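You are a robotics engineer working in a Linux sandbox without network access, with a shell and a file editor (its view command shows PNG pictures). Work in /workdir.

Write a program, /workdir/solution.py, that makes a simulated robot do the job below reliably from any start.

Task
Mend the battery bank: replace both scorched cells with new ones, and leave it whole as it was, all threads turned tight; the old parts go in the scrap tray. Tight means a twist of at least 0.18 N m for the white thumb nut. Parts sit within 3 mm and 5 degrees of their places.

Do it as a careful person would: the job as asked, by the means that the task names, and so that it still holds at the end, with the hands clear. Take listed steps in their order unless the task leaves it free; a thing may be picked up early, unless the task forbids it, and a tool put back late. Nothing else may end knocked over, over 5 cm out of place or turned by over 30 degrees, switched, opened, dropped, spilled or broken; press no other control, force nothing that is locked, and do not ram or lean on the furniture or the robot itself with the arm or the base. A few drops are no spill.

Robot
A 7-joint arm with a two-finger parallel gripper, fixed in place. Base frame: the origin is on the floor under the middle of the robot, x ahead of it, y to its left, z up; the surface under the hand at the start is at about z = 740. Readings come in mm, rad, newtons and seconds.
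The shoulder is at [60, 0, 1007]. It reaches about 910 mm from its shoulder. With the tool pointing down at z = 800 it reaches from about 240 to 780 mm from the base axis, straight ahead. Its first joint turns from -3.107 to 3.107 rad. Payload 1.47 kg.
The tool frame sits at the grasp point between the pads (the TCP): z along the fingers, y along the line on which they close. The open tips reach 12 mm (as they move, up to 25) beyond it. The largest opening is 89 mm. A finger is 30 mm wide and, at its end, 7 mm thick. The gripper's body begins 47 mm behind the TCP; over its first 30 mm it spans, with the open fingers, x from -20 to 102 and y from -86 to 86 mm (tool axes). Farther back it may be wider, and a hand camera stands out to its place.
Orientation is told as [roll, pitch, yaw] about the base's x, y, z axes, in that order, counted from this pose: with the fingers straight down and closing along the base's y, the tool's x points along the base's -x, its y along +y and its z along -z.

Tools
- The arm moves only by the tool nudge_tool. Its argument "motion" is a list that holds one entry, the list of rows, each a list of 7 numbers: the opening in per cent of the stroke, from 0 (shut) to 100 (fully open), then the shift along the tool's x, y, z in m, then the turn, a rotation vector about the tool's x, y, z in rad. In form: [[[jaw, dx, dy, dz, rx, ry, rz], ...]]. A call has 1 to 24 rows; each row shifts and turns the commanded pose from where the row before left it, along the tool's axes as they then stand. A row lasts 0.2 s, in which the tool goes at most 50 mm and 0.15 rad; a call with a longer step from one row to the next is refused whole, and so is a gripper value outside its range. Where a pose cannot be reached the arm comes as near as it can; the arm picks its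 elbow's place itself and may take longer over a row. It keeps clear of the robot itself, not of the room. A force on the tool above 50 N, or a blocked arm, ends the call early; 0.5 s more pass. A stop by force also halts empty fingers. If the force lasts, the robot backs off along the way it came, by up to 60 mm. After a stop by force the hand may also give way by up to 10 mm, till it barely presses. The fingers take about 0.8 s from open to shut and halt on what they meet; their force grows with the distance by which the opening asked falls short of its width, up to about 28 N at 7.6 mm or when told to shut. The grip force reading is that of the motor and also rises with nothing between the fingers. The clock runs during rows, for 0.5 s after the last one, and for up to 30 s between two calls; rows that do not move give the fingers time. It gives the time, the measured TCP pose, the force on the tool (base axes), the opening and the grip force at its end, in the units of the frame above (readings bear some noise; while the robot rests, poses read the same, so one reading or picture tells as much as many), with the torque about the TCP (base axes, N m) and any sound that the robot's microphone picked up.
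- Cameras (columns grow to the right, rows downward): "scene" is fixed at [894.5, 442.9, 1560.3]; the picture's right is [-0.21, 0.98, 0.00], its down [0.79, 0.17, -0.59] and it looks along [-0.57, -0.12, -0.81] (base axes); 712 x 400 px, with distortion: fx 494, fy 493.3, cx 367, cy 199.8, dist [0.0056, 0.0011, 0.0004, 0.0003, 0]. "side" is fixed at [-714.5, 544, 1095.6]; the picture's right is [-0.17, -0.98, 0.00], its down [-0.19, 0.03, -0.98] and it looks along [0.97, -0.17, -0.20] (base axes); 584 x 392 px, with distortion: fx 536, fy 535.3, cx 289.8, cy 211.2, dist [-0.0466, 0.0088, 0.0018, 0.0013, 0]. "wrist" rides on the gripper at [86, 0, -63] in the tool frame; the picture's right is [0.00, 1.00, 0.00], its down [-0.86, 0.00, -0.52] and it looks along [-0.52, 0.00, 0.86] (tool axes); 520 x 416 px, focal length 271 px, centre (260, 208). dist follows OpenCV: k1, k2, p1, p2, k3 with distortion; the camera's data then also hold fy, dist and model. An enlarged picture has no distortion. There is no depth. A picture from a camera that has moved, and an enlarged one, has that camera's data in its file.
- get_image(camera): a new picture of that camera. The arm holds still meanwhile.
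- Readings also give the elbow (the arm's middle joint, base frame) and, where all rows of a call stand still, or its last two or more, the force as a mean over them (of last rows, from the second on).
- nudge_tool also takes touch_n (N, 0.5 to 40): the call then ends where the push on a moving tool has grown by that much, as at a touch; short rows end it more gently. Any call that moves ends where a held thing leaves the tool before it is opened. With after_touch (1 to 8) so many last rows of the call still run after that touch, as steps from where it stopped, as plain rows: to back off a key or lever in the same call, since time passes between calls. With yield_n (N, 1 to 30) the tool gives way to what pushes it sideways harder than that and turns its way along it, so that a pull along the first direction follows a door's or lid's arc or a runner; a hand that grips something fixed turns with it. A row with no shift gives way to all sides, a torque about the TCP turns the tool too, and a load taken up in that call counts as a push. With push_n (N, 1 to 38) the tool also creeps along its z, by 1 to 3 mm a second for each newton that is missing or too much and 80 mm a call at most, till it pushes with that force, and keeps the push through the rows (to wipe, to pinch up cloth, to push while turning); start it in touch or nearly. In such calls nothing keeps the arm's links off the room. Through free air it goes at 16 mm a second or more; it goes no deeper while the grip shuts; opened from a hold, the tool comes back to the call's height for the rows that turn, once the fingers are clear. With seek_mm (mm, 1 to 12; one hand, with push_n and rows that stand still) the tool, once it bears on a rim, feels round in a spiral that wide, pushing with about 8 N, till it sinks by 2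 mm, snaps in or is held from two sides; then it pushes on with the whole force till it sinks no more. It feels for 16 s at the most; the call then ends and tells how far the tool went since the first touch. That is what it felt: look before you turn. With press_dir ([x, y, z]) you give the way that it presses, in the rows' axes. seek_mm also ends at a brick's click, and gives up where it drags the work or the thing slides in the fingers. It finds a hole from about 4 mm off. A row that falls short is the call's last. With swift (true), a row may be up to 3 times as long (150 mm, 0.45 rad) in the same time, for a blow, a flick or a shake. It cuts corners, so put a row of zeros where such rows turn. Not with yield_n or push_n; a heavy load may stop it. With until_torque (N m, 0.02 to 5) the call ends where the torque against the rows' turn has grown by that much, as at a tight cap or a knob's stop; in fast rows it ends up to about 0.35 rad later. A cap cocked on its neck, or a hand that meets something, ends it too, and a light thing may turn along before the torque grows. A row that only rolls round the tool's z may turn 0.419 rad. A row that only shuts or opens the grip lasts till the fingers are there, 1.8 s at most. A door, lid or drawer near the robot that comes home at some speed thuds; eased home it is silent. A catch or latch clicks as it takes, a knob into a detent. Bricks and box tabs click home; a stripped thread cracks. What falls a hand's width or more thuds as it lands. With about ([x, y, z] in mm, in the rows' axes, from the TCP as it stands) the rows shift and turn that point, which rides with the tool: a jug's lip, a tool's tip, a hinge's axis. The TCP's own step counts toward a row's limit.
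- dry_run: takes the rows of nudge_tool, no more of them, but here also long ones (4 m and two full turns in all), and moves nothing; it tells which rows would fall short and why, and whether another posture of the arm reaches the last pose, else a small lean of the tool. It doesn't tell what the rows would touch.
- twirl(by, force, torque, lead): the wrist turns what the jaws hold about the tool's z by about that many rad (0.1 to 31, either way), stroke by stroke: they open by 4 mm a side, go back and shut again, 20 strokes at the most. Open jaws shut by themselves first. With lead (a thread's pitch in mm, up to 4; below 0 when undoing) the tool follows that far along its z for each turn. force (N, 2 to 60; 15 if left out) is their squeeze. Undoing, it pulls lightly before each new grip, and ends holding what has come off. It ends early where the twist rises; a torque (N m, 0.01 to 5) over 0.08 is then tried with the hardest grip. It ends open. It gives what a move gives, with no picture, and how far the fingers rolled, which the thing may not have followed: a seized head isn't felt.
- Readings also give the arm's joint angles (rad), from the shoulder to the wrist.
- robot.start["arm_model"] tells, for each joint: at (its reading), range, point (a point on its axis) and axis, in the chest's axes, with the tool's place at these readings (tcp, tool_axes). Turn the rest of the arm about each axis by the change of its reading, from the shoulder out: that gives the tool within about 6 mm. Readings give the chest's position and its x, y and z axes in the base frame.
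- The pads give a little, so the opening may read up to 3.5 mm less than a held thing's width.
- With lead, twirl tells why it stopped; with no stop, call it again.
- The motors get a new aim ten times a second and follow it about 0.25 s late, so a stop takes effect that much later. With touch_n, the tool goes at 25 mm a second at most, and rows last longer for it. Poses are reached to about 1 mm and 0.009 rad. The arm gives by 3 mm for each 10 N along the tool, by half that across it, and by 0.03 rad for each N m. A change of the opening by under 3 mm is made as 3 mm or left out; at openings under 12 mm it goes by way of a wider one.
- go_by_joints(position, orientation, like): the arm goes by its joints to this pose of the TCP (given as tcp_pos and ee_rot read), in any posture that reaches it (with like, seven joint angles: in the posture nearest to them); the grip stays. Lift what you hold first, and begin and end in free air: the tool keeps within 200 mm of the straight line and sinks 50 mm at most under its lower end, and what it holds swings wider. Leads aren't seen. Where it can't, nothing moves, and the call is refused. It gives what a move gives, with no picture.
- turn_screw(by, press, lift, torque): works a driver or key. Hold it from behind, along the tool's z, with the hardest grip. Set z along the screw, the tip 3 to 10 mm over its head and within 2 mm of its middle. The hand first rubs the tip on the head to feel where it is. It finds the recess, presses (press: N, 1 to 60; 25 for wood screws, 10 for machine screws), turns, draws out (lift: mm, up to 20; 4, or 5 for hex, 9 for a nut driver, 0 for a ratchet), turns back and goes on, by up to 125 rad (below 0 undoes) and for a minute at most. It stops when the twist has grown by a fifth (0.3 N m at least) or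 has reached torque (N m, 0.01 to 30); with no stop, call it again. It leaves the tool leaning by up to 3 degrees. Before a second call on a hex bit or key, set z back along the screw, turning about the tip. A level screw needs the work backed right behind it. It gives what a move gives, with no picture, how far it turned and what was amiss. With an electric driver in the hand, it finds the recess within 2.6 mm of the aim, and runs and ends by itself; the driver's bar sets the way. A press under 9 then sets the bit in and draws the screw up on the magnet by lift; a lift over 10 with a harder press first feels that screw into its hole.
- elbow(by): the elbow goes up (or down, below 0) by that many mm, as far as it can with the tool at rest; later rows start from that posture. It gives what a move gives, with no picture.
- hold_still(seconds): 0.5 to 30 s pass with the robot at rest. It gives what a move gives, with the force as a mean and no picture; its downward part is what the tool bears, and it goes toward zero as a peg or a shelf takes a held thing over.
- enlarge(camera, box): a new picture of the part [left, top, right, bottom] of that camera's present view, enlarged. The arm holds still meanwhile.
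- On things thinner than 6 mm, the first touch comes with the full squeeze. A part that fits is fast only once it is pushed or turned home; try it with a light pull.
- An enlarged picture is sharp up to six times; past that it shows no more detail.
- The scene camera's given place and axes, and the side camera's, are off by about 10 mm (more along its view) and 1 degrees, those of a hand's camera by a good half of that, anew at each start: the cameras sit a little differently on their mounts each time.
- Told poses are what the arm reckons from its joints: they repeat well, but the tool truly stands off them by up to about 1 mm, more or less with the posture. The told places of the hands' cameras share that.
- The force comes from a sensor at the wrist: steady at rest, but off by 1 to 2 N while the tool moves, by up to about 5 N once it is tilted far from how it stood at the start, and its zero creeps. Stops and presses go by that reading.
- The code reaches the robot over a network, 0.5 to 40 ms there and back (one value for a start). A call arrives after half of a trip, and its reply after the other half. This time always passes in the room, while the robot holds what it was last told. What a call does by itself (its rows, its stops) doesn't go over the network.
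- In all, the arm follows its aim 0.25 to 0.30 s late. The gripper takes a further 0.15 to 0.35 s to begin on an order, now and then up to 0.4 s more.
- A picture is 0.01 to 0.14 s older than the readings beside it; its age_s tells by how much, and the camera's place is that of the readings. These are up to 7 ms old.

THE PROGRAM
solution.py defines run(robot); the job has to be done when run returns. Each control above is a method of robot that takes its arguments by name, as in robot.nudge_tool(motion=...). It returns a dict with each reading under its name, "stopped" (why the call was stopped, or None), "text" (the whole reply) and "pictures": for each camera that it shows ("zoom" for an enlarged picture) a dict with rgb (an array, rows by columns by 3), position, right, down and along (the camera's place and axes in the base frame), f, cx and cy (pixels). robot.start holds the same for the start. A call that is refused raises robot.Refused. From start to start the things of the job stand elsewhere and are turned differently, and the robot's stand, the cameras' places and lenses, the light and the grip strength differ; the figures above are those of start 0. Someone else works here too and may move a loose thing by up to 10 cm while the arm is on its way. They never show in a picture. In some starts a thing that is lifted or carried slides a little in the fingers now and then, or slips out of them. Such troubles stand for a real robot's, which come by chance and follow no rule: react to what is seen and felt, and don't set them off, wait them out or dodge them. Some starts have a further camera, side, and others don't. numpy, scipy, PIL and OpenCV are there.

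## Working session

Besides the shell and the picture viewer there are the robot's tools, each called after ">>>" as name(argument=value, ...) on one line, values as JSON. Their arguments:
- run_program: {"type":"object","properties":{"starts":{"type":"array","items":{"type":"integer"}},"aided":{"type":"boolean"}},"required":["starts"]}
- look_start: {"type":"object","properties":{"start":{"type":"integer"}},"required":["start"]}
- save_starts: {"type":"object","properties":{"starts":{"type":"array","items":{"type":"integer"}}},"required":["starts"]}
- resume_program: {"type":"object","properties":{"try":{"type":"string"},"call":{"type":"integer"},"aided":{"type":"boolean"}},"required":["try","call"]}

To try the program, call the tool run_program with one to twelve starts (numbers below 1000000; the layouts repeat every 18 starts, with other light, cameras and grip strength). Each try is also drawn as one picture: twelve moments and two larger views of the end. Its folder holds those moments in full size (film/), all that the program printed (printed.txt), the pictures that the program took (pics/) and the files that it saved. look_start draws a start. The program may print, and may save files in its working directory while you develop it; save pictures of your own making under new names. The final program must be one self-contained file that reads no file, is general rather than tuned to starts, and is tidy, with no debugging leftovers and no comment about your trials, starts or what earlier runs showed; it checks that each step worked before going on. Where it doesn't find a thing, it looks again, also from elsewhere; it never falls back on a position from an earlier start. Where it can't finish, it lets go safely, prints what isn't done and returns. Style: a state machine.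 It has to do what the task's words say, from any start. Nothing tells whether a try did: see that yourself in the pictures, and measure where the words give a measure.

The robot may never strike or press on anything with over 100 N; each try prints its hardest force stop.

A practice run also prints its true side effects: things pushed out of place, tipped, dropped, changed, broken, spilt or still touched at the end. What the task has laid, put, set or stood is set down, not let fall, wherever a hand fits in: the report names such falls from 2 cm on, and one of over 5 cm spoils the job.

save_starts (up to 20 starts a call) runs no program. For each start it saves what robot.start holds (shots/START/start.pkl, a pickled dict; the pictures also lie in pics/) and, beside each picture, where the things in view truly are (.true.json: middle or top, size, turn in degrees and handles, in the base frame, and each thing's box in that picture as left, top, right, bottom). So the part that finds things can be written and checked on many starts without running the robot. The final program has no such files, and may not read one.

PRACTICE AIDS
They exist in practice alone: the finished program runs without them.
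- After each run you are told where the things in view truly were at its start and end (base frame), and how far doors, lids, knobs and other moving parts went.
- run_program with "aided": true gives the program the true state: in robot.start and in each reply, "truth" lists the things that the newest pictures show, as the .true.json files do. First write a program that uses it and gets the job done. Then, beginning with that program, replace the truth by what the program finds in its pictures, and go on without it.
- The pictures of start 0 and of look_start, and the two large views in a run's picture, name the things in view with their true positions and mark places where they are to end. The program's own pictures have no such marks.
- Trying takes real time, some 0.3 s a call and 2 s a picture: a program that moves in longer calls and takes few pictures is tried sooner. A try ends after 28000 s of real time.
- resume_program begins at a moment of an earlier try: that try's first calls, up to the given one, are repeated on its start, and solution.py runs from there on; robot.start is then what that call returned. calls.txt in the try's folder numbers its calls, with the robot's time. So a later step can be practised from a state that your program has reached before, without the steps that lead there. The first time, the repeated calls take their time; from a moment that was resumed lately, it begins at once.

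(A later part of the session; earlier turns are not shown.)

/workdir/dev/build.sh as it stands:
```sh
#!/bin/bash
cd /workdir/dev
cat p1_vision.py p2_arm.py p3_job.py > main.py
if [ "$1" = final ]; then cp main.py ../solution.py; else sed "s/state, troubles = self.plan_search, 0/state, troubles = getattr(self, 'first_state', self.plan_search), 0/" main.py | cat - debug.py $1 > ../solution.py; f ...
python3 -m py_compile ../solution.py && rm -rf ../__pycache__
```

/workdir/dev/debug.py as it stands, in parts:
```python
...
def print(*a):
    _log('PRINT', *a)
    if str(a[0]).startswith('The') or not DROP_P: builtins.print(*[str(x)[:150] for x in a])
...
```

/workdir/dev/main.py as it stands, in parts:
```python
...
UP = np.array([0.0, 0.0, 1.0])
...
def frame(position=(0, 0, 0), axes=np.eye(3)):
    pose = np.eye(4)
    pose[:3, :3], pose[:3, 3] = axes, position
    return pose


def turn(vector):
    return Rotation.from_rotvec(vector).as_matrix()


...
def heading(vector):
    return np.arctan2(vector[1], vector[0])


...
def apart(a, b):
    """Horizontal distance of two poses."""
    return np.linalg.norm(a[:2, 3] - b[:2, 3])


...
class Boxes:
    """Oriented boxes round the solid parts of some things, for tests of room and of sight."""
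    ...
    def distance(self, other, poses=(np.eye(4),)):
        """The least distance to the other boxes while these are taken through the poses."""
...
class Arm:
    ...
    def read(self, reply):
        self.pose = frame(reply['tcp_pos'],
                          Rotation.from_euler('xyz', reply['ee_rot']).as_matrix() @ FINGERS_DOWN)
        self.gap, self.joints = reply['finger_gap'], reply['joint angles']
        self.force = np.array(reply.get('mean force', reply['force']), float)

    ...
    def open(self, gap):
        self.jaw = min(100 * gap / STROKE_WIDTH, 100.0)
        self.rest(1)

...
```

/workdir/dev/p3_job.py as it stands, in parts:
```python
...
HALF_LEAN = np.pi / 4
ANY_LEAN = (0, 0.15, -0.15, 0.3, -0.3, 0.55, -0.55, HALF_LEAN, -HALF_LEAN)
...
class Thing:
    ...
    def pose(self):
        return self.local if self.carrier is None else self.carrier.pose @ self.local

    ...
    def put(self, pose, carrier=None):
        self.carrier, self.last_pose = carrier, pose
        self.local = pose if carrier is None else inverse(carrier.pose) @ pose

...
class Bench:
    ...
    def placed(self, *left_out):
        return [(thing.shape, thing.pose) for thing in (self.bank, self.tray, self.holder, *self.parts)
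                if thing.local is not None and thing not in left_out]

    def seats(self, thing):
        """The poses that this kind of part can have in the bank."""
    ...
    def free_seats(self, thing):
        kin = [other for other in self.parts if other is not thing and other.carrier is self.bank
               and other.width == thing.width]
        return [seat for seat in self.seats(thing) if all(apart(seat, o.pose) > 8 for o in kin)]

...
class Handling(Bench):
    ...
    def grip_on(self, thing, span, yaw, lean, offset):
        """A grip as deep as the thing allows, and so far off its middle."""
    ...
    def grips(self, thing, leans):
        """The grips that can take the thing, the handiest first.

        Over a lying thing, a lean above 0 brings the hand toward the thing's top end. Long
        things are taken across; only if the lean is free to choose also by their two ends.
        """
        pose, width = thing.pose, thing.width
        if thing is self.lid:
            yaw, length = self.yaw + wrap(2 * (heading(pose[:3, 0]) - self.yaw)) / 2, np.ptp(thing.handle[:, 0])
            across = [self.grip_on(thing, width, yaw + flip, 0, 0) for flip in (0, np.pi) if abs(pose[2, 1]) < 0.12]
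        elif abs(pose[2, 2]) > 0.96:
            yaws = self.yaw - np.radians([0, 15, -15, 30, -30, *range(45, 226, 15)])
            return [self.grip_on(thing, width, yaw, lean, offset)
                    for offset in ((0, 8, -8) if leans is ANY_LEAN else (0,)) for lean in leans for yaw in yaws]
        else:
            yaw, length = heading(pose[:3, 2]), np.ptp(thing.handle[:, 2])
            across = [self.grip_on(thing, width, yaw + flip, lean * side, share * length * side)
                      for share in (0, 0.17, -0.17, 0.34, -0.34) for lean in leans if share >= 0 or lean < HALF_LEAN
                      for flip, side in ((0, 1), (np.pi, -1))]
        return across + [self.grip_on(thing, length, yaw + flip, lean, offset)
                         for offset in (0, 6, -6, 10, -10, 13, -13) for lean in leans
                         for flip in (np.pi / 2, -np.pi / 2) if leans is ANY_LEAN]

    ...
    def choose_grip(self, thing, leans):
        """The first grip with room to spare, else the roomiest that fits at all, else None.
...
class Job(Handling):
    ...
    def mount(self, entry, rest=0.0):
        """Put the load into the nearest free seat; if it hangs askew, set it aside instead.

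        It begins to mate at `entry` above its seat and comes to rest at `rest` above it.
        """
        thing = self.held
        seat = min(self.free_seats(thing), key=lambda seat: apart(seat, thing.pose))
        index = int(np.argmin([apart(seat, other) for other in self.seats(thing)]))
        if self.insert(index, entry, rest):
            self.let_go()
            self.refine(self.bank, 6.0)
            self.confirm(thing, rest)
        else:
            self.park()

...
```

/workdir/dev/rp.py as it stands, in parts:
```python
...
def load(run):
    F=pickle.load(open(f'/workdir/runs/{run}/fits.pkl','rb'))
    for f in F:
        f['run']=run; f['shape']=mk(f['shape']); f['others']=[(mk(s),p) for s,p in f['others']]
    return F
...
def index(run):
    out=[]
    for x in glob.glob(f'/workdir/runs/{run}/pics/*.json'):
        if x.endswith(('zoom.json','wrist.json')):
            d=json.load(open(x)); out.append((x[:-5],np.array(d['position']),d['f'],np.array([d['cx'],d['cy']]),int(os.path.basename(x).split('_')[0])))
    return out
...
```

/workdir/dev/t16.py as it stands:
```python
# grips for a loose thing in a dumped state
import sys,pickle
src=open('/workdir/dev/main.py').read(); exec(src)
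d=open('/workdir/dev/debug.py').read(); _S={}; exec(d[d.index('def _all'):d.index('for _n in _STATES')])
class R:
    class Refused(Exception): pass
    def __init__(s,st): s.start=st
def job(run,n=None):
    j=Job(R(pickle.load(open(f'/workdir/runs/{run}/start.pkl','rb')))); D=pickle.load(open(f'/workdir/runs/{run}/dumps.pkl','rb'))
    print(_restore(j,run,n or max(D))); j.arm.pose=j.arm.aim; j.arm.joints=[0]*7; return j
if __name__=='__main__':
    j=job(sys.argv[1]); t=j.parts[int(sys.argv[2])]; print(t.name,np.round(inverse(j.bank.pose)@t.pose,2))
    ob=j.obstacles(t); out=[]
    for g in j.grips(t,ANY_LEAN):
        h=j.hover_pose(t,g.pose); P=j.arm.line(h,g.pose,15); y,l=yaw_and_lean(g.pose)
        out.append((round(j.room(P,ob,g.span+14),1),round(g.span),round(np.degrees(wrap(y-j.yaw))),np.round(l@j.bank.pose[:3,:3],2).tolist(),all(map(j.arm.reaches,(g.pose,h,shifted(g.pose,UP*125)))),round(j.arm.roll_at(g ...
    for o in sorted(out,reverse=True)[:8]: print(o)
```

```bash
cd /workdir/dev; ./build.sh final; cmp ../solution.py solution_038_final.bak && echo same; python3 sum.py 026_start58 | tail -20; for i in 1 2; do python3 t16.py 026_start58 $i; done
```

```text
same
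== 026_start58
INJECT drop thumb nut from [-97.0,-3.0,140.0] row 0 of 4
    #123 T nut[-101,-54,15]t118y-8
INJECT drop scorched cell from [39.0,-72.0,50.0] row 8 of 12
PRINT fit_nut: the hand cannot get at the thumb nut
   (x8)
PRINT The job is not finished: nuts not tightened (2).
fit_nut
thumb nut [[-6.0000e-02 -1.0000e+00  2.0000e-02 -1.0233e+02]
 [-4.7000e-01  5.0000e-02  8.8000e-01 -6.0730e+01]
 [-8.8000e-01  4.0000e-02 -4.8000e-01  1.8090e+01]
 [ 0.0000e+00  0.0000e+00  0.0000e+00  1.0000e+00]]
(np.float64(-0.0), 26, 88, [0.0, 0.0, 0.0], False, np.float64(-2.76))
(np.float64(-1.8), 26, 88, [0.0, 0.0, 0.0], False, np.float64(-2.76))
(np.float64(-2.9), 26, 88, [0.15, -0.0, 0.0], False, np.float64(-2.76))
(np.float64(-4.2), 26, 88, [0.79, -0.02, 0.0], False, np.float64(-2.75))
(np.float64(-4.2), 26, -92, [0.79, -0.02, 0.0], True, np.float64(0.39))
(np.float64(-4.4), 26, 88, [0.0, 0.0, 0.0], False, np.float64(-2.76))
(np.float64(-5.0), 26, -92, [0.15, -0.0, 0.0], True, np.float64(0.39))
(np.float64(-5.1), 26, 88, [0.3, -0.01, 0.0], False, np.float64(-2.76))
fit_nut
thumb nut [[  0.96   0.29  -0.   149.77]
 [ -0.29   0.96  -0.   -83.73]
 [  0.    -0.     1.    -0.  ]
 [  0.     0.     0.     1.  ]]
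(np.float64(4.0), 26, 165, [0.0, 0.0, 0.0], True, np.float64(1.71))
(np.float64(4.0), 26, 165, [0.0, 0.0, 0.0], True, np.float64(1.69))
(np.float64(4.0), 26, 165, [0.0, 0.0, 0.0], True, np.float64(1.68))
(np.float64(4.0), 26, 150, [0.0, 0.0, 0.0], True, np.float64(1.97))
(np.float64(4.0), 26, 150, [0.0, 0.0, 0.0], True, np.float64(1.96))
(np.float64(4.0), 26, 150, [0.0, 0.0, 0.0], True, np.float64(1.94))
(np.float64(4.0), 26, 135, [0.0, 0.0, 0.0], True, np.float64(2.23))
(np.float64(4.0), 26, 135, [0.0, 0.0, 0.0], True, np.float64(2.22))
```

```bash
cd /workdir/dev; python3 - <<'E'
s=open('p3_job.py').read()
old='''            across = [self.grip_on(thing, width, yaw + flip, lean * side, share * length * side)
                      for share in (0, 0.17, -0.17, 0.34, -0.34) for lean in leans if share >= 0 or lean < HALF_LEAN
                      for flip, side in ((0, 1), (np.pi, -1))]
'''
new='''            offsets = [share * length for share in (0, 0.17, -0.17, 0.34, -0.34)]
            offsets += [8, -8, 11, -11] * (leans is ANY_LEAN)
            across = [self.grip_on(thing, width, yaw + flip, lean * side, offset * side)
                      for offset in offsets for lean in leans if offset >= 0 or lean < HALF_LEAN
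                      for flip, side in ((0, 1), (np.pi, -1))]
'''
assert old in s; s=s.replace(old,new)
old='''        """Put the load into the nearest free seat; if it hangs askew, set it aside instead.

        It begins to mate at `entry` above its seat and comes to rest at `rest` above it.
        """
        thing = self.held
        seat = min(self.free_seats(thing), key=lambda seat: apart(seat, thing.pose))
'''
new='''        """Put a nut on its own stud, or another load into the nearest free seat.

        It begins to mate at `entry` above its seat and comes to rest at `rest` above it. If it
        hangs askew, it is set aside instead.
        """
        thing = self.held
        home = self.seats(thing)[self.nuts.index(thing)] if thing in self.nuts else thing.pose
        seat = min(self.free_seats(thing), key=lambda seat: apart(seat, home))
'''
assert old in s; s=s.replace(old,new)
open('p3_job.py','w').write(s)
E
./build.sh final; python3 t16.py 026_start58 1
cat > t18.py <<'E'
# which resting poses of a nut near the bank have no grip
import sys,time
exec(open('/workdir/dev/t16.py').read().split("if __name__")[0])
j=job(sys.argv[1]); t=j.parts[1]; rng=np.random.default_rng(int(sys.argv[2])); bad=0; N=int(sys.argv[3]); t0=time.time()
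for k in range(N):
    side=rng.choice(['front','back','left','right'],p=[.5,.2,.15,.15])
    n={'front':(0,-1),'back':(0,1),'left':(-1,0),'right':(1,0)}[side]; n=np.array([*n,0.])
    kind=rng.choice(['flat','down','side','leanT','leanB'])
    a=heading(-n)
    R={'flat':np.eye(3),'down':turn([0,np.pi,0]),'side':turn(UP*rng.uniform(0,7))@turn([0,np.pi/2,0]),
       'leanT':turn(UP*a)@turn([0,np.radians(rng.uniform(95,130)),0]),'leanB':turn(UP*a)@turn([0,-np.radians(rng.uniform(95,125)),0])}[kind]
    H=t.hull@R.T; gap=rng.uniform(0,8) if kind in('flat','down','side') else 0.3
    along=rng.uniform(-110,110) if n[1] else rng.uniform(-35,35)
    edge=41.8 if n[1] else 114.5
    p=n*(edge+gap-(H@n).min())+np.array([along*abs(n[1]),along*abs(n[0]),-H[:,2].min()])
    t.put(j.bank.pose@frame(p,R))
    if Boxes([(t.shape,t.pose)]).distance(Boxes(j.placed(t,j.bank)+j.walls))<0: continue
    if j.choose_grip(t,ANY_LEAN) is None: bad+=1; print('none',side,kind,np.round(p).tolist(),'gap %.1f'%gap,'axis',np.round(R[:,2],2).tolist())
print(bad,'of',N,time.time()-t0)
E
python3 t18.py 026_start58 0 80
```

```text
fit_nut
thumb nut [[-6.0000e-02 -1.0000e+00  2.0000e-02 -1.0233e+02]
 [-4.7000e-01  5.0000e-02  8.8000e-01 -6.0730e+01]
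 [-8.8000e-01  4.0000e-02 -4.8000e-01  1.8090e+01]
 [ 0.0000e+00  0.0000e+00  0.0000e+00  1.0000e+00]]
(np.float64(3.0), 26, 88, [0.15, -0.0, 0.0], False, np.float64(-2.75))
(np.float64(2.4), 26, 88, [0.0, 0.0, 0.0], False, np.float64(-2.75))
(np.float64(1.6), 26, -92, [0.79, -0.02, 0.0], True, np.float64(0.39))
(np.float64(1.4), 26, 88, [0.79, -0.02, 0.0], False, np.float64(-2.75))
(np.float64(0.8), 26, 88, [0.3, -0.01, 0.0], False, np.float64(-2.75))
(np.float64(0.8), 26, -92, [0.3, -0.01, 0.0], True, np.float64(0.39))
(np.float64(-0.0), 26, 88, [0.15, -0.0, 0.0], False, np.float64(-2.75))
(np.float64(-0.0), 26, 88, [0.0, 0.0, 0.0], False, np.float64(-2.75))
fit_nut
none front leanT [32.0, -59.0, 15.0] gap 0.3 axis [0.0, 0.99, -0.16]
none front leanT [-39.0, -60.0, 16.0] gap 0.3 axis [0.0, 0.95, -0.3]
none left leanB [-116.0, 23.0, 14.0] gap 0.3 axis [-0.99, 0.0, -0.11]
none right side [124.0, 12.0, 12.0] gap 1.1 axis [0.5, -0.87, 0.0]
none front leanT [-96.0, -59.0, 15.0] gap 0.3 axis [0.0, 0.98, -0.19]
none right side [124.0, 7.0, 12.0] gap 6.5 axis [0.9, 0.44, 0.0]
none left leanT [-133.0, -19.0, 16.0] gap 0.3 axis [0.96, 0.0, -0.28]
none front leanT [-110.0, -59.0, 15.0] gap 0.3 axis [0.0, 0.99, -0.16]
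none back leanT [48.0, 58.0, 14.0] gap 0.3 axis [0.0, -1.0, -0.09]
none front side [-59.0, -63.0, 12.0] gap 3.2 axis [0.85, 0.52, 0.0]
none front side [-72.0, -68.0, 12.0] gap 6.6 axis [-0.64, 0.77, 0.0]
none left leanB [-118.0, -10.0, 17.0] gap 0.3 axis [-0.91, 0.0, -0.41]
none left leanB [-116.0, 15.0, 15.0] gap 0.3 axis [-0.99, 0.0, -0.17]
13 of 80 21.407966136932373
```

```bash
cd /workdir/dev; python3 - <<'E'
s=open('p3_job.py').read()
old=s[s.index("            offsets = [share * length for share"):s.index("        return across + [self.grip_on(thing, length")]
new='''            offsets = [*(length * share for share in (0, 0.17, -0.17, 0.34, -0.34)), 8, -8, 11, -11]
            across = [self.grip_on(thing, width, yaw + flip, lean * side, offset * side)
                      for offset in offsets for lean in leans for flip, side in ((0, 1), (np.pi, -1))
                      if (offset >= 0 or lean < HALF_LEAN) and (abs(offset) < length / 2 or abs(lean) < 0.4)]
'''
s=s.replace(old,new)
open('p3_job.py','w').write(s)
E
./build.sh final; python3 t16.py 026_start58 1 | tail -8; cat x_res.py; python3 - <<'E'
import pickle
D=pickle.load(open('/workdir/runs/026_start58/dumps.pkl','rb'))
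print([(k,v['state']) for k,v in D.items()])
E
```

```text
(np.float64(3.0), 26, 88, [0.15, -0.0, 0.0], False, np.float64(-2.75))
(np.float64(2.4), 26, 88, [0.0, 0.0, 0.0], False, np.float64(-2.75))
(np.float64(0.8), 26, 88, [0.3, -0.01, 0.0], False, np.float64(-2.75))
(np.float64(0.8), 26, -92, [0.3, -0.01, 0.0], True, np.float64(0.39))
(np.float64(-0.0), 26, 88, [0.15, -0.0, 0.0], False, np.float64(-2.75))
(np.float64(-0.0), 26, 88, [0.0, 0.0, 0.0], False, np.float64(-2.75))
(np.float64(-0.0), 26, 88, [0.0, 0.0, 0.0], False, np.float64(-2.76))
(np.float64(-1.8), 26, 88, [0.0, 0.0, 0.0], False, np.float64(-2.76))
MOST_TROUBLES=1
RESUME=('017_start0',272)
[(31, 'look_round'), (59, 'undo_nut'), (180, 'undo_nut'), (254, 'lift_lid'), (271, 'read_cells'), (275, 'scrap_cell'), (298, 'scrap_cell'), (347, 'scrap_cell'), (368, 'fit_cell'), (391, 'fit_cell'), (414, 'close_lid'), (437, 'fit_nut'), (451, 'fit_nut'), (464, 'fit_nut'), (477, 'fit_nut'), (490, 'fit_nut'), (503, 'fit_nut'), (516, 'fit_nut'), (529, 'fit_nut')]
```

```bash
cd /workdir/dev; printf "MOST_TROUBLES=4\nRESUME=('026_start58',437)\n" > x_res.py; ./build.sh x_res.py; grep -c . ../solution.py
```

```text
1575
```

>>> resume_program(try="026_start58", call=437, aided=true)

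```text
start 58: the program ran to its end; ended at 1068 s after 326 calls; force stops 0; side effects: none; picture: runs/039_start58/film.png
truly, at the start (base frame, mm): blue cell middle [342.0, 505.0, 798.0], turned -45.0 degrees; blue cell middle [588.0, 178.0, 772.0], turned 42.0 degrees; blue cell middle [379.0, 468.0, 798.0], turned -45.0 degrees; blue cell middle [397.0, 450.0, 798.0], turned -45.0 degrees; blue cell middle [634.0, 266.0, 772.0], turned -26.0 degrees; blue cell middle [434.0, 413.0, 798.0], turned -45.0 degrees; orange contact lid middle [388.0, 459.0, 844.0], turned -45.0 degrees; white thumb nut middle [319.0, 528.0, 846.0], turned -45.0 degrees; white thumb nut middle [458.0, 390.0, 846.0], turned -45.0 degrees; scorched cell middle [361.0, 486.0, 798.0], turned -45.0 degrees; scorched cell middle [416.0, 431.0, 798.0], turned -45.0 degrees; scrap tray top [278.0, 619.0, 744.0], turned -137.0 degrees; cell holder middle [544.0, 303.0, 750.0], turned -45.0 degrees
truly, at the end (base frame, mm): blue cell middle [339.0, 497.0, 798.0], turned -43.0 degrees; blue cell middle [415.0, 427.0, 798.0], turned 43.0 degrees; blue cell middle [377.0, 462.0, 798.0], turned -43.0 degrees; blue cell middle [396.0, 444.0, 798.0], turned -43.0 degrees; blue cell middle [358.0, 479.0, 798.0], turned -25.0 degrees; blue cell middle [435.0, 409.0, 798.0], turned -43.0 degrees; orange contact lid middle [387.0, 453.0, 844.0], turned -43.0 degrees; white thumb nut middle [315.0, 520.0, 846.0], turned 34.0 degrees; white thumb nut middle [459.0, 387.0, 846.0], turned -80.0 degrees; scorched cell middle [266.0, 579.0, 776.0], turned -45.0 degrees; scorched cell middle [243.0, 603.0, 776.0], turned -44.0 degrees; scrap tray top [278.0, 619.0, 744.0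], turned -137.0 degrees; cell holder middle [544.0, 303.0, 750.0], turned -45.0 degrees; battery bank case middle [387.0, 453.0, 795.0], turned -43.0 degrees; leaflet middle [575.0, 657.0, 873.0], turned -47.0 degrees
fit_nut: the thumb nut is not where it was
fit_nut: the thumb nut is not where it was
The battery bank is mended.
```

```bash
cd /workdir/dev; ./build.sh final; python3 sum.py 039_start58; grep -v "^  #\| FIT" ../runs/039_start58/log.txt | grep -v "TRUE\|BELIEF" | head -60; grep "FIT.*thumb nut" ../runs/039_start58/log.txt | head -30
```

```text
== 039_start58
PRINT fit_nut: the thumb nut is not where it was
    #462 T nut[-167,-115,7]t180y74
PRINT fit_nut: the thumb nut is not where it was
PRINT The battery bank is mended.
fit_nut #438 t0
make_handy #438 t0 thumb nut
pick #438 t0 thumb nut
park #449 t588
set_down #449 t588
pick #455 t600 thumb nut
PRINT fit_nut: the thumb nut is not where it was
recover #461 t608
survey #462 t611
fit_nut #496 t648
make_handy #496 t648 thumb nut
pick #496 t648 thumb nut
park #505 t663
set_down #505 t663
pick #511 t676 thumb nut
park #522 t690
set_down #522 t690
pick #528 t700 thumb nut
insert #542 t716
fit_nut #560 t746
run_down #569 t756 thumb nut
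tighten #613 t846 thumb nut
fit_nut #626 t864
make_handy #626 t864 thumb nut
pick #626 t864 thumb nut
PRINT fit_nut: the thumb nut is not where it was
recover #635 t872
survey #636 t875
fit_nut #658 t896
make_handy #658 t896 thumb nut
pick #658 t896 thumb nut
insert #666 t909
fit_nut #685 t940
run_down #693 t949 thumb nut
tighten #735 t1039 thumb nut
fit_nut #750 t1058
finish #750 t1058
survey #750 t1058
PRINT The battery bank is mended.
real 378.7188103199005 sim 1067.9
 FIT#442 is_still_there thumb nut q0.75 at[-102.0,-59.8,18.1] tilt118.5 d[-0.5,0.7,0.0] ERR[-1.3,0.5,-0.8] ttilt 118 m0.10
 FIT#449 refine_held thumb nut q0.53 at[-102.0,-59.5,43.1] tilt118.4 d[0.0,0.2,-0.1] ERR[-0.6,0.1,-0.7] ttilt 118 m0.10
 FIT#449 refine_held thumb nut q0.50 at[-102.0,-59.6,42.8] tilt118.4 d[0.0,0.0,-0.4] ERR[-0.6,-0.0,-1.1] ttilt 118 m0.10
 FIT#461 is_still_there thumb nut q0.28 at[-152.1,-115.5,12.4] tilt90.0 d[-11.9,-0.2,0.0] ERR[6.2,-1.3,5.1] ttilt 180 m-0.40
 FIT#470 is_still_there thumb nut q0.99 at[149.5,-83.7,-0.0] tilt0.0 d[0.1,-0.0,0.0] ERR[0.5,-1.0,0.2] ttilt 0 m0.10
 FIT#477 examine1 thumb nut q0.92 at[149.1,-80.1,12.0] tilt0.0 d[0.2,0.5,0.0] ERR[0.0,2.6,12.2] ttilt 0 m0.10
 FIT#477 examine1 thumb nut q0.94 at[148.6,-82.2,4.0] tilt0.0 d[0.2,0.4,0.0] ERR[-0.4,0.6,4.2] ttilt 0 m0.10
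 FIT#477 examine1 thumb nut q0.84 at[149.5,-78.1,20.0] tilt0.0 d[0.1,0.4,0.0] ERR[0.5,4.7,20.2] ttilt 0 m0.10
 FIT#477 examine1 thumb nut q0.63 at[148.9,-81.1,27.0] tilt180.0 d[0.2,0.4,0.0] ERR[-0.2,1.6,12.2] ttilt 0 m-0.40
 FIT#477 examine1 thumb nut q0.58 at[149.4,-78.8,35.0] tilt180.0 d[0.1,0.5,0.0] ERR[0.3,3.9,20.2] ttilt 0 m-0.40
 FIT#477 examine1 thumb nut q0.61 at[148.1,-84.1,15.0] tilt180.0 d[0.3,0.3,0.0] ERR[-0.9,-1.4,0.2] ttilt 0 m-0.40
 FIT#477 examine1 thumb nut q0.32 at[156.4,-89.3,32.4] tilt90.0 d[-0.5,-1.6,0.0] ERR[3.2,-0.4,25.1] ttilt 0 m-0.40
 FIT#477 examine1 thumb nut q0.29 at[149.4,-92.7,24.4] tilt90.0 d[0.5,-0.8,0.0] ERR[0.3,-2.5,17.1] ttilt 0 m-0.40
 FIT#477 examine1 thumb nut q0.30 at[156.5,-89.8,24.4] tilt90.0 d[-0.5,0.5,0.0] ERR[2.8,-1.1,17.1] ttilt 0 m-0.40
 FIT#477 examine1 thumb nut q0.31 at[142.3,-88.7,32.4] tilt90.0 d[-0.4,-1.2,0.0] ERR[-2.3,0.1,25.1] ttilt 0 m-0.40
 FIT#477 examine1 thumb nut q0.35 at[148.9,-86.3,32.4] tilt90.0 d[0.1,3.0,0.0] ERR[0.4,3.9,25.1] ttilt 0 m-0.40
 FIT#477 examine1 thumb nut q0.28 at[145.3,-72.3,32.4] tilt90.0 d[-0.0,0.6,0.0] ERR[0.9,4.5,25.1] ttilt 0 m-0.40
 FIT#477 examine1 thumb nut q0.34 at[141.2,-90.3,24.4] tilt90.0 d[-0.5,-0.6,0.0] ERR[-3.2,-1.7,17.1] ttilt 0 m-0.40
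 FIT#477 examine1 thumb nut q0.30 at[144.7,-74.4,24.4] tilt90.0 d[0.0,0.5,0.0] ERR[0.2,2.4,17.1] ttilt 0 m-0.40
 FIT#477 examine1 thumb nut q0.29 at[153.7,-72.9,32.4] tilt90.0 d[-0.4,-0.5,0.0] ERR[0.2,3.8,25.1] ttilt 0 m-0.40
 FIT#477 examine1 thumb nut q0.27 at[153.2,-74.7,24.4] tilt90.0 d[-0.3,-0.0,0.0] ERR[-0.3,2.0,17.1] ttilt 0 m-0.40
 FIT#477 examine1 thumb nut q0.27 at[149.5,-73.1,24.4] tilt90.0 d[0.2,-0.6,0.0] ERR[0.2,2.1,17.1] ttilt 0 m-0.40
 FIT#477 examine1 thumb nut q0.28 at[150.1,-71.1,32.4] tilt90.0 d[0.1,-0.9,0.0] ERR[0.6,4.1,25.1] ttilt 0 m-0.40
 FIT#477 examine1 thumb nut q0.29 at[138.9,-82.4,24.4] tilt90.0 d[2.3,0.5,0.0] ERR[-2.8,1.6,17.1] ttilt 0 m-0.40
 FIT#477 examine1 thumb nut q0.26 at[154.3,-79.8,24.4] tilt90.0 d[-0.9,-0.3,0.0] ERR[-2.1,1.5,17.1] ttilt 0 m-0.40
 FIT#477 examine1 thumb nut q0.31 at[139.1,-79.9,32.4] tilt90.0 d[2.0,0.7,0.0] ERR[-2.5,4.1,25.1] ttilt 0 m-0.40
 FIT#477 examine1 thumb nut q0.27 at[154.8,-78.7,32.4] tilt90.0 d[-1.1,-0.9,0.0] ERR[-1.7,3.0,25.1] ttilt 0 m-0.40
 FIT#485 examine3F thumb nut q1.00 at[148.9,-83.7,1.3] tilt3.3 d[0.2,-1.5,-2.7] ERR[-0.3,-0.6,1.5] ttilt 0 m0.10
 FIT#485 examine3F thumb nut q1.00 at[148.8,-83.6,1.7] tilt3.3 d[-0.3,-3.5,-10.3] ERR[-0.4,-0.5,1.9] ttilt 0 m0.10
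 FIT#485 examine3F thumb nut q0.65 at[148.6,-84.3,10.9] tilt14.6 d[-1.0,-6.2,-9.1] ERR[-0.3,0.3,10.8] ttilt 0 m0.10
```

```bash
cd /workdir/runs; for r in 026_start58 039_start58 037_start204; do echo == $r; python3 - $r <<'E'
import sys,pickle,numpy as np
F=pickle.load(open(f'/workdir/runs/{sys.argv[1]}/fits.pkl','rb'))
D=pickle.load(open(f'/workdir/runs/{sys.argv[1]}/dumps.pkl','rb'))
last=None
for f in F:
    if f['name']=='battery bank' and f['truth']:
        t=f['truth'][0]; c=(tuple(np.round(t['centre'][:2],0)),t['yaw'])
        if c!=last: print(f['n'],[v['state'] for k,v in D.items() if k<=f['n']][-1:],np.round(t['centre'],1),t['yaw'])
        last=c
E
done; ls -d 03[0-9]_* | while read r; do [ -f $r/log.txt ] && echo -n "$r "; done
```

```text
== 026_start58
36 ['look_round'] [388. 459. 795.] -45.0
128 ['undo_nut'] [387. 458. 795.] -44.0
== 039_start58
467 ['fit_nut'] [387. 457. 795.] -44.0
559 ['fit_nut'] [385. 455. 795.] -42.0
641 ['fit_nut'] [384. 454. 795.] -42.0
684 ['fit_nut'] [387. 453. 795.] -43.0
== 037_start204
030_start65 037_start204 039_start58 
```

```bash
cd /workdir/runs; awk '/^insert #542/,/^run_down #569/' 039_start58/log.txt | cut -c1-230; echo; awk '/^insert #666/,/^fit_nut #685/' 039_start58/log.txt | cut -c1-230
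```

```text
insert #542 t716
  #543 t717 n2  p[-143.5,-96.8,78.8] q3 -0.2 q7 -1.19 F[0.3,0.3,-0.3] Mz0.02 gap25.2  
  #544 t718 n3  p[-97.9,-71.9,78.0] q3 -0.2 q7 -1.29 F[0.4,0.3,-0.3] Mz0.02 gap25.2  
  #545 t719 n3  p[-97.7,-71.9,138.2] q3 -0.2 q7 -1.26 F[0.3,0.4,-0.5] Mz0.02 gap25.2  
  #546 t721 n4  p[-97.9,0.1,168.8] q3 -0.3 q7 -1.33 F[0.6,0.2,-0.1] Mz0.02 gap25.2  
  #547 t721 n1  p[-97.9,0.1,168.7] q3 -0.3 q7 -1.33 F[0.4,0.3,-0.2] Mz0.03 gap25.2  
 FIT#548 is_still_there battery bank q0.77 at[-0.9,0.1,0.0] tilt0.0 d[-0.9,0.1,0.0] ERR[-1.3,-0.1,-0.3] ttilt 0 dyaw -0.1 m0.00
 FIT#549 refine_held thumb nut q0.76 at[-96.8,0.1,140.3] tilt0.1 d[-0.1,0.0,-0.1] ERR[-0.5,-0.3,-0.5] ttilt 1 m0.10
 FIT#549 refine_held thumb nut q0.77 at[-96.7,0.1,140.1] tilt0.1 d[0.0,0.0,-0.3] ERR[-0.4,-0.3,-0.7] ttilt 1 m0.10
  #550 t722 n2  p[-98.2,0.7,150.0] q3 -0.3 q7 -1.34 F[0.5,0.3,-0.1] Mz0.02 gap25.2  
  #551 t723 n1  p[-98.2,-0.3,150.4] q3 -0.3 q7 -1.34 F[0.4,0.2,-0.1] Mz0.02 gap25.2  
  #552 t725 n7 touch_n=3.0 p[-98.4,0.3,137.3] q3 -0.3 q7 -1.34 F[0.9,0.5,0.0] Mz0.03 gap25.2 TOUCH 
 FIT#553 refine_held thumb nut q0.67 at[-97.9,0.6,109.1] tilt0.4 d[0.4,0.1,0.2] ERR[-0.2,-1.2,-0.7] ttilt 1 m0.10
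 FIT#553 refine_held thumb nut q0.66 at[-98.2,0.6,109.7] tilt0.4 d[0.1,0.1,0.8] ERR[-0.5,-1.2,-0.1] ttilt 1 m0.10
  #554 t742 n3 push_n=8.0 seek_mm=3 p[-97.2,-6.7,132.5] q3 -0.2 q7 -1.31 F[0.7,6.4,-0.5] Mz0.01 gap25.2  the tool went since the first touch: [-3.8, -4.8, -0.6]
 FIT#555 refine_held thumb nut q0.76 at[-96.7,-6.7,104.4] tilt0.5 d[0.1,-0.1,0.1] ERR[0.4,-0.6,-0.4] ttilt 0 m0.10
 FIT#555 refine_held thumb nut q0.76 at[-96.9,-6.7,104.6] tilt0.5 d[0.0,-0.0,0.3] ERR[0.3,-0.6,-0.2] ttilt 0 m0.10
  #556 t744 n1  p[-97.3,-6.6,132.6] q3 -0.2 q7 -1.31 F[0.4,0.5,0.1] Mz0.02 gap39.2  
  #557 t745 n3  p[-94.4,-6.7,177.1] q3 -0.2 q7 -1.32 F[0.3,0.4,-0.2] Mz0.02 gap39.2  
  #558 t746 n1  p[-96.9,-7.3,176.7] q3 -0.2 q7 -1.31 F[0.3,0.4,0.0] Mz0.02 gap39.2  
 FIT#559 is_still_there battery bank q0.82 at[-0.0,-4.0,0.0] tilt0.0 d[-0.0,-4.0,0.0] ERR[-1.3,-1.3,-0.3] ttilt 0 dyaw -0.4 m0.00
 FIT#560 confirm thumb nut q1.00 at[-97.9,0.1,105.7] tilt0.0 d[0.1,0.1,1.3] ERR[-0.8,-0.6,0.9] ttilt 0 m0.10
fit_nut #560 t746
  #561 t747 n1  p[-96.8,-0.3,177.2] q3 -0.2 q7 -1.31 F[0.3,0.4,0.0] Mz0.02 gap39.2  
  #562 t748 n1  p[-98.1,-0.1,177.7] q3 -0.2 q7 -1.34 F[0.1,0.6,-0.1] Mz0.02 gap39.2  
  #563 t749 n1  p[-97.7,-0.4,177.5] q3 -0.2 q7 -1.34 F[0.3,0.5,-0.2] Mz0.03 gap39.2  
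 FIT#564 is_still_there battery bank q0.82 at[0.1,0.1,0.0] tilt0.0 d[0.1,0.1,0.0] ERR[-1.2,-1.1,-0.3] ttilt 0 dyaw -0.4 m0.00
 FIT#565 confirm thumb nut q1.00 at[-97.9,0.2,105.6] tilt0.0 d[0.1,0.2,0.6] ERR[-0.7,-0.5,0.8] ttilt 0 m0.10
  #566 t750 n5  p[-97.1,0.6,178.2] q3 -0.1 q7 -1.93 F[0.1,0.4,0.2] Mz0.01 gap39.2  
  #567 t751 n1  p[-97.5,0.1,178.0] q3 -0.1 q7 -1.93 F[0.5,0.4,-0.1] Mz0.02 gap39.2  
  #568 t754 n13 touch_n=4.0 p[-98.3,0.1,126.7] q3 -0.1 q7 -1.94 F[0.4,0.4,-0.1] Mz0.02 gap39.2  
  #569 t756 n1  p[-98.1,-0.3,126.8] q3 -0.1 q7 -1.94 F[0.0,-1.2,0.3] Mz0.02 gap25.6  
run_down #569 t756 thumb nut

insert #666 t909
  #667 t910 n2  p[53.9,-108.3,77.4] q3 -0.1 q7 -1.56 F[0.4,0.4,-0.3] Mz0.02 gap25.6  
  #668 t912 n3  p[98.4,-71.7,78.1] q3 -0.1 q7 -1.67 F[0.1,0.7,-0.3] Mz0.02 gap25.6  
  #669 t913 n3  p[98.1,-72.8,126.1] q3 -0.1 q7 -1.65 F[0.2,0.7,-0.4] Mz0.02 gap25.6  
  #670 t914 n4  p[98.8,-0.3,166.9] q3 -0.1 q7 -1.66 F[0.3,0.6,-0.4] Mz0.02 gap25.6  
  #671 t915 n1  p[98.8,-0.5,167.2] q3 -0.1 q7 -1.66 F[0.2,0.4,-0.3] Mz0.02 gap25.6  
 FIT#672 is_still_there battery bank q0.97 at[-0.5,0.2,0.0] tilt0.0 d[-0.5,0.2,0.0] ERR[-1.2,-0.1,-0.3] ttilt 0 dyaw -0.3 m0.00
 FIT#673 refine_held thumb nut q0.86 at[99.6,-0.7,139.9] tilt0.0 d[0.4,0.1,0.2] ERR[-0.7,-0.4,-0.9] ttilt 0 m0.10
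 FIT#673 refine_held thumb nut q0.87 at[99.2,-0.7,140.5] tilt0.1 d[0.1,0.1,0.8] ERR[-1.1,-0.4,-0.3] ttilt 0 m0.10
  #674 t916 n2  p[98.2,0.4,149.5] q3 -0.2 q7 -1.67 F[0.6,0.4,-0.3] Mz0.02 gap25.6  
  #675 t917 n1  p[98.2,0.4,149.6] q3 -0.2 q7 -1.67 F[0.2,0.5,-0.2] Mz0.02 gap25.6  
  #676 t918 n1  p[97.2,-0.1,149.5] q3 -0.2 q7 -1.66 F[0.1,0.6,-0.2] Mz0.02 gap25.6  
  #677 t919 n7 touch_n=3.0 p[97.8,-0.0,135.5] q3 -0.2 q7 -1.66 F[0.7,-0.1,-0.6] Mz0.02 gap25.6 TOUCH 
 FIT#678 refine_held thumb nut q0.82 at[98.0,0.1,108.1] tilt0.0 d[-0.1,0.0,-0.1] ERR[-0.2,-0.4,-0.7] ttilt 0 m0.10
 FIT#678 refine_held thumb nut q0.82 at[98.1,0.1,108.0] tilt0.0 d[0.0,0.0,-0.3] ERR[-0.1,-0.4,-0.8] ttilt 0 m0.10
  #679 t937 n3 push_n=8.0 seek_mm=3 p[100.8,0.8,131.0] q3 -0.1 q7 -1.64 F[1.7,1.8,6.5] Mz0.03 gap25.2  the tool went since the first touch: [2.2, -1.3, -1.0]
 FIT#680 refine_held thumb nut q0.85 at[101.6,1.2,103.9] tilt0.7 d[0.4,-0.0,0.3] ERR[-0.2,-0.0,-0.9] ttilt 0 m0.10
 FIT#680 refine_held thumb nut q0.83 at[101.1,1.2,104.5] tilt0.7 d[0.0,-0.0,0.8] ERR[-0.6,0.0,-0.3] ttilt 0 m0.10
  #681 t938 n1  p[100.8,0.8,130.9] q3 -0.1 q7 -1.64 F[0.1,0.6,-0.3] Mz0.02 gap39.2  
  #682 t940 n3  p[101.0,-1.8,171.6] q3 -0.1 q7 -1.64 F[0.2,0.7,-0.2] Mz0.01 gap39.2  
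  #683 t940 n1  p[100.1,-0.0,175.5] q3 -0.1 q7 -1.63 F[0.0,0.6,-0.4] Mz0.02 gap39.2  
 FIT#684 is_still_there battery bank q0.98 at[1.9,0.9,0.0] tilt0.0 d[1.9,0.9,0.0] ERR[-2.2,-0.4,-0.3] ttilt 0 dyaw 0.5 m0.00
 FIT#685 confirm thumb nut q1.00 at[98.1,0.4,105.9] tilt0.0 d[0.1,0.4,2.0] ERR[-1.7,-0.1,1.1] ttilt 0 m0.10
fit_nut #685 t940
```

```bash
cd /workdir/runs; awk '/^tighten #613/,/^fit_nut #626/' 039_start58/log.txt | cut -c1-230; echo;  awk '/^undo_nut #59/,/^survey #123/' 026_start58/log.txt | cut -c1-200 | head -40
```

```text
tighten #613 t846 thumb nut
  #614 t848 n1  p[-97.6,-0.4,125.7] q3 -0.7 q7 1.44 F[0.2,0.5,-0.2] Mz0.02 gap39.6  
  #615 t850 n8  p[-98.1,-0.4,126.0] q3 -0.2 q7 -1.28 F[0.7,0.4,0.0] Mz0.02 gap39.6  
  #616 t851 n1  p[-98.3,-0.6,127.1] q3 -0.2 q7 -1.27 F[0.2,0.4,-0.1] Mz0.01 gap39.6  
  #617 t852 n1  p[-98.2,-0.7,127.1] q3 -0.2 q7 -1.27 F[0.1,0.2,-0.3] Mz-0.01 gap25.6  
  #618 t853 n24 until_torque=0.22 p[-98.3,-0.6,127.1] q3 -0.2 q7 -1.12 F[0.0,1.1,-0.1] Mz-0.14 gap25.2 the torque grew by the amount asked 
  #619 t855 n1  p[-98.3,-0.6,127.1] q3 -0.2 q7 -1.13 F[0.1,0.4,-0.2] Mz0.01 gap39.2  
  #620 t856 n2  p[-98.1,-0.4,127.1] q3 -0.3 q7 -0.70 F[0.4,0.2,-0.2] Mz0.02 gap39.2  
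  #621 t857 n1  p[-98.0,-0.4,127.1] q3 -0.3 q7 -0.70 F[-0.2,0.2,-0.1] Mz-0.01 gap25.6  
  #622 t860 n16 until_torque=0.3 p[-97.8,-0.5,127.1] q3 -0.3 q7 -0.48 F[-0.8,0.2,0.2] Mz-0.13 gap25.2 the torque grew by the amount asked 
  #623 t862 n4  p[-98.0,-0.3,127.1] q3 -0.3 q7 -0.35 F[1.3,-0.1,-0.1] Mz0.31 gap25.2  
  #624 t863 n1  p[-98.0,-0.3,127.1] q3 -0.3 q7 -0.35 F[0.3,0.4,-0.2] Mz0.01 gap39.2  
  #625 t864 n4  p[-97.9,-1.0,176.0] q3 -0.3 q7 -0.33 F[0.3,0.5,0.0] Mz0.01 gap39.2  
 FIT#626 confirm thumb nut q1.00 at[-98.0,0.0,99.7] tilt0.0 d[0.0,0.0,0.7] ERR[-1.4,0.1,0.9] ttilt 0 m0.10
fit_nut #626 t864

undo_nut #59 t58
  #60 t60 n1  p[170.1,-31.2,310.9] q7 -0.16 F[-0.9,-0.4,-0.3] Mz-0.03 gap39.2  
  #61 t63 n13  p[-97.5,0.1,172.7] q7 -1.29 F[0.0,0.2,0.1] Mz-0.01 gap39.2  
  #62 t64 n1  p[-98.0,-0.5,171.4] q7 -1.29 F[0.0,-0.1,-0.1] Mz0.00 gap39.2  
 FIT#63 is_still_there battery bank q0.84 at[-0.6,-0.0,0.0] tilt0.0 d[-0.6,-0.0,0.0] ERR[-1.2,-0.5,-0.3] ttilt 0 dyaw 0.1 m0.00
 FIT#64 confirm thumb nut q1.00 at[-97.9,0.1,99.8] tilt0.0 d[0.1,0.1,0.8] ERR[-1.5,-0.6,1.0] ttilt 0 m0.10
  #65 t70 n24  p[-98.0,-0.4,171.3] q7 1.68 F[0.0,0.1,-0.1] Mz0.00 gap39.2  
  #66 t73 n12 touch_n=4.0 p[-97.5,-0.3,127.3] q7 1.65 F[0.2,0.0,0.1] Mz0.00 gap39.2  
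  #67 t74 n1  p[-97.6,0.1,127.5] q7 1.65 F[0.9,0.7,0.3] Mz-0.01 gap26.0  
  #68 t77 n10  p[-97.2,0.4,128.0] q7 -1.90 F[3.0,0.6,-0.1] Mz-0.02 gap26.0  
  #69 t78 n1  p[-98.0,-0.5,128.1] q7 -1.90 F[0.2,0.1,0.1] Mz0.00 gap40.0  
  #70 t80 n10  p[-97.5,-0.1,128.3] q7 1.64 F[-0.2,0.5,0.2] Mz0.00 gap40.0  
  #71 t82 n1  p[-97.5,-0.1,127.9] q7 1.64 F[0.4,0.5,0.2] Mz-0.01 gap25.6  
  #72 t84 n10  p[-97.4,0.0,128.6] q7 -1.90 F[0.8,1.0,0.2] Mz-0.02 gap25.6  
  #73 t86 n1  p[-97.4,0.0,129.7] q7 -1.90 F[0.0,0.2,0.0] Mz0.00 gap39.6  
  #74 t88 n10  p[-97.3,-0.6,128.7] q7 1.66 F[-0.2,0.1,0.1] Mz0.01 gap39.6  
  #75 t90 n1  p[-97.5,-0.2,129.0] q7 1.65 F[0.7,0.8,0.2] Mz0.00 gap25.2  
  #76 t92 n10  p[-97.0,-0.2,129.8] q7 -1.90 F[1.1,0.0,0.1] Mz0.01 gap25.2  
  #77 t93 n1  p[-97.6,-0.5,129.6] q7 -1.89 F[0.0,0.1,0.0] Mz0.00 gap39.2  
  #78 t96 n10  p[-97.7,-0.4,130.8] q7 1.66 F[-0.1,0.1,0.4] Mz0.01 gap39.2  
  #79 t97 n1  p[-96.8,0.0,130.5] q7 1.66 F[0.0,0.2,0.0] Mz0.00 gap39.2  
  #80 t98 n1  p[-97.6,-0.3,128.4] q7 1.67 F[0.2,0.2,0.0] Mz0.01 gap39.2  
  #81 t99 n1  p[-97.6,-0.2,128.5] q7 1.67 F[0.4,0.7,0.2] Mz0.00 gap25.6  
  #82 t101 n10  p[-97.3,-0.5,129.2] q7 -1.88 F[-0.2,-1.3,0.2] Mz0.03 gap25.6  
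  #83 t103 n1  p[-97.4,-0.4,129.2] q7 -1.88 F[0.1,0.2,0.1] Mz0.01 gap39.6  
  #84 t105 n10  p[-97.6,-0.8,128.8] q7 1.67 F[0.0,0.2,0.1] Mz0.01 gap39.6  
  #85 t107 n1  p[-97.5,-0.6,129.0] q7 1.67 F[0.6,0.9,0.2] Mz0.01 gap26.0  
  #86 t110 n10  p[-97.5,-0.7,129.6] q7 -1.88 F[0.4,-0.3,-1.7] Mz0.00 gap26.0  
  #87 t112 n1  p[-97.3,0.0,130.3] q7 -1.88 F[0.0,0.2,0.0] Mz0.01 gap39.6  
  #88 t115 n10  p[-96.7,-0.8,130.0] q7 1.66 F[0.2,0.2,0.5] Mz0.01 gap39.6  
  #89 t116 n1  p[-97.1,-1.1,129.7] q7 1.66 F[0.1,0.1,0.2] Mz0.01 gap39.6  
  #90 t117 n1  p[-97.6,-3.1,130.4] q7 1.66 F[-3.2,-3.6,1.2] Mz0.00 gap25.6  
  #91 t120 n10  p[-97.2,-3.3,131.0] q7 -1.89 F[-2.5,-2.9,1.2] Mz-0.02 gap25.6  
  #92 t121 n1  p[-97.2,-3.5,131.0] q7 -1.89 F[0.1,0.5,0.0] Mz0.01 gap39.6  
  #93 t124 n10  p[-97.5,-1.0,131.5] q7 1.67 F[-0.3,0.1,0.3] Mz0.01 gap39.6  
  #94 t124 n1  p[-97.8,-2.3,131.0] q7 1.67 F[0.1,0.2,0.1] Mz0.01 gap39.6  
  #95 t126 n1  p[-97.6,-3.0,131.1] q7 1.67 F[-1.5,-1.9,1.0] Mz0.02 gap25.2  
  #96 t128 n10  p[-97.1,-3.0,131.8] q7 -1.90 F[-0.6,-2.8,0.8] Mz-0.02 gap25.2  
  #97 t129 n1  p[-97.5,-2.3,132.0] q7 -1.89 F[0.2,0.1,0.1] Mz0.01 gap39.2  
  #98 t132 n10  p[-97.7,-2.3,132.4] q7 1.66 F[0.3,-0.1,0.0] Mz0.00 gap39.2  
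```

```bash
cd /workdir/runs; head -5 038_start212/calls.txt | cut -c1-250; grep -m3 seek 038_start2*/calls.txt | cut -c1-260 | head -30; for r in 03[568]_*; do echo -n "$r:$(grep -c seek $r/calls.txt) "; done
```

```text
1 12.9 s nudge_tool
2 12.9 s get_image
3 14.8 s nudge_tool
4 15.5 s nudge_tool
5 15.5 s enlarge
035_start108:0 035_start111:0 035_start112:0 035_start113:0 035_start114:0 035_start117:0 036_start200:0 036_start201:0 036_start202:0 036_start203:0 036_start204:0 036_start205:0 036_start206:0 036_start207:0 036_start208:0 036_start209:0 036_start210:0 036_start211:0 038_start212:0 038_start213:0 038_start214:0 038_start215:0 038_start216:0 038_start217:0 038_start218:0 038_start219:0 038_start220:0 038_start221:0 038_start222:0 038_start223:0 
```

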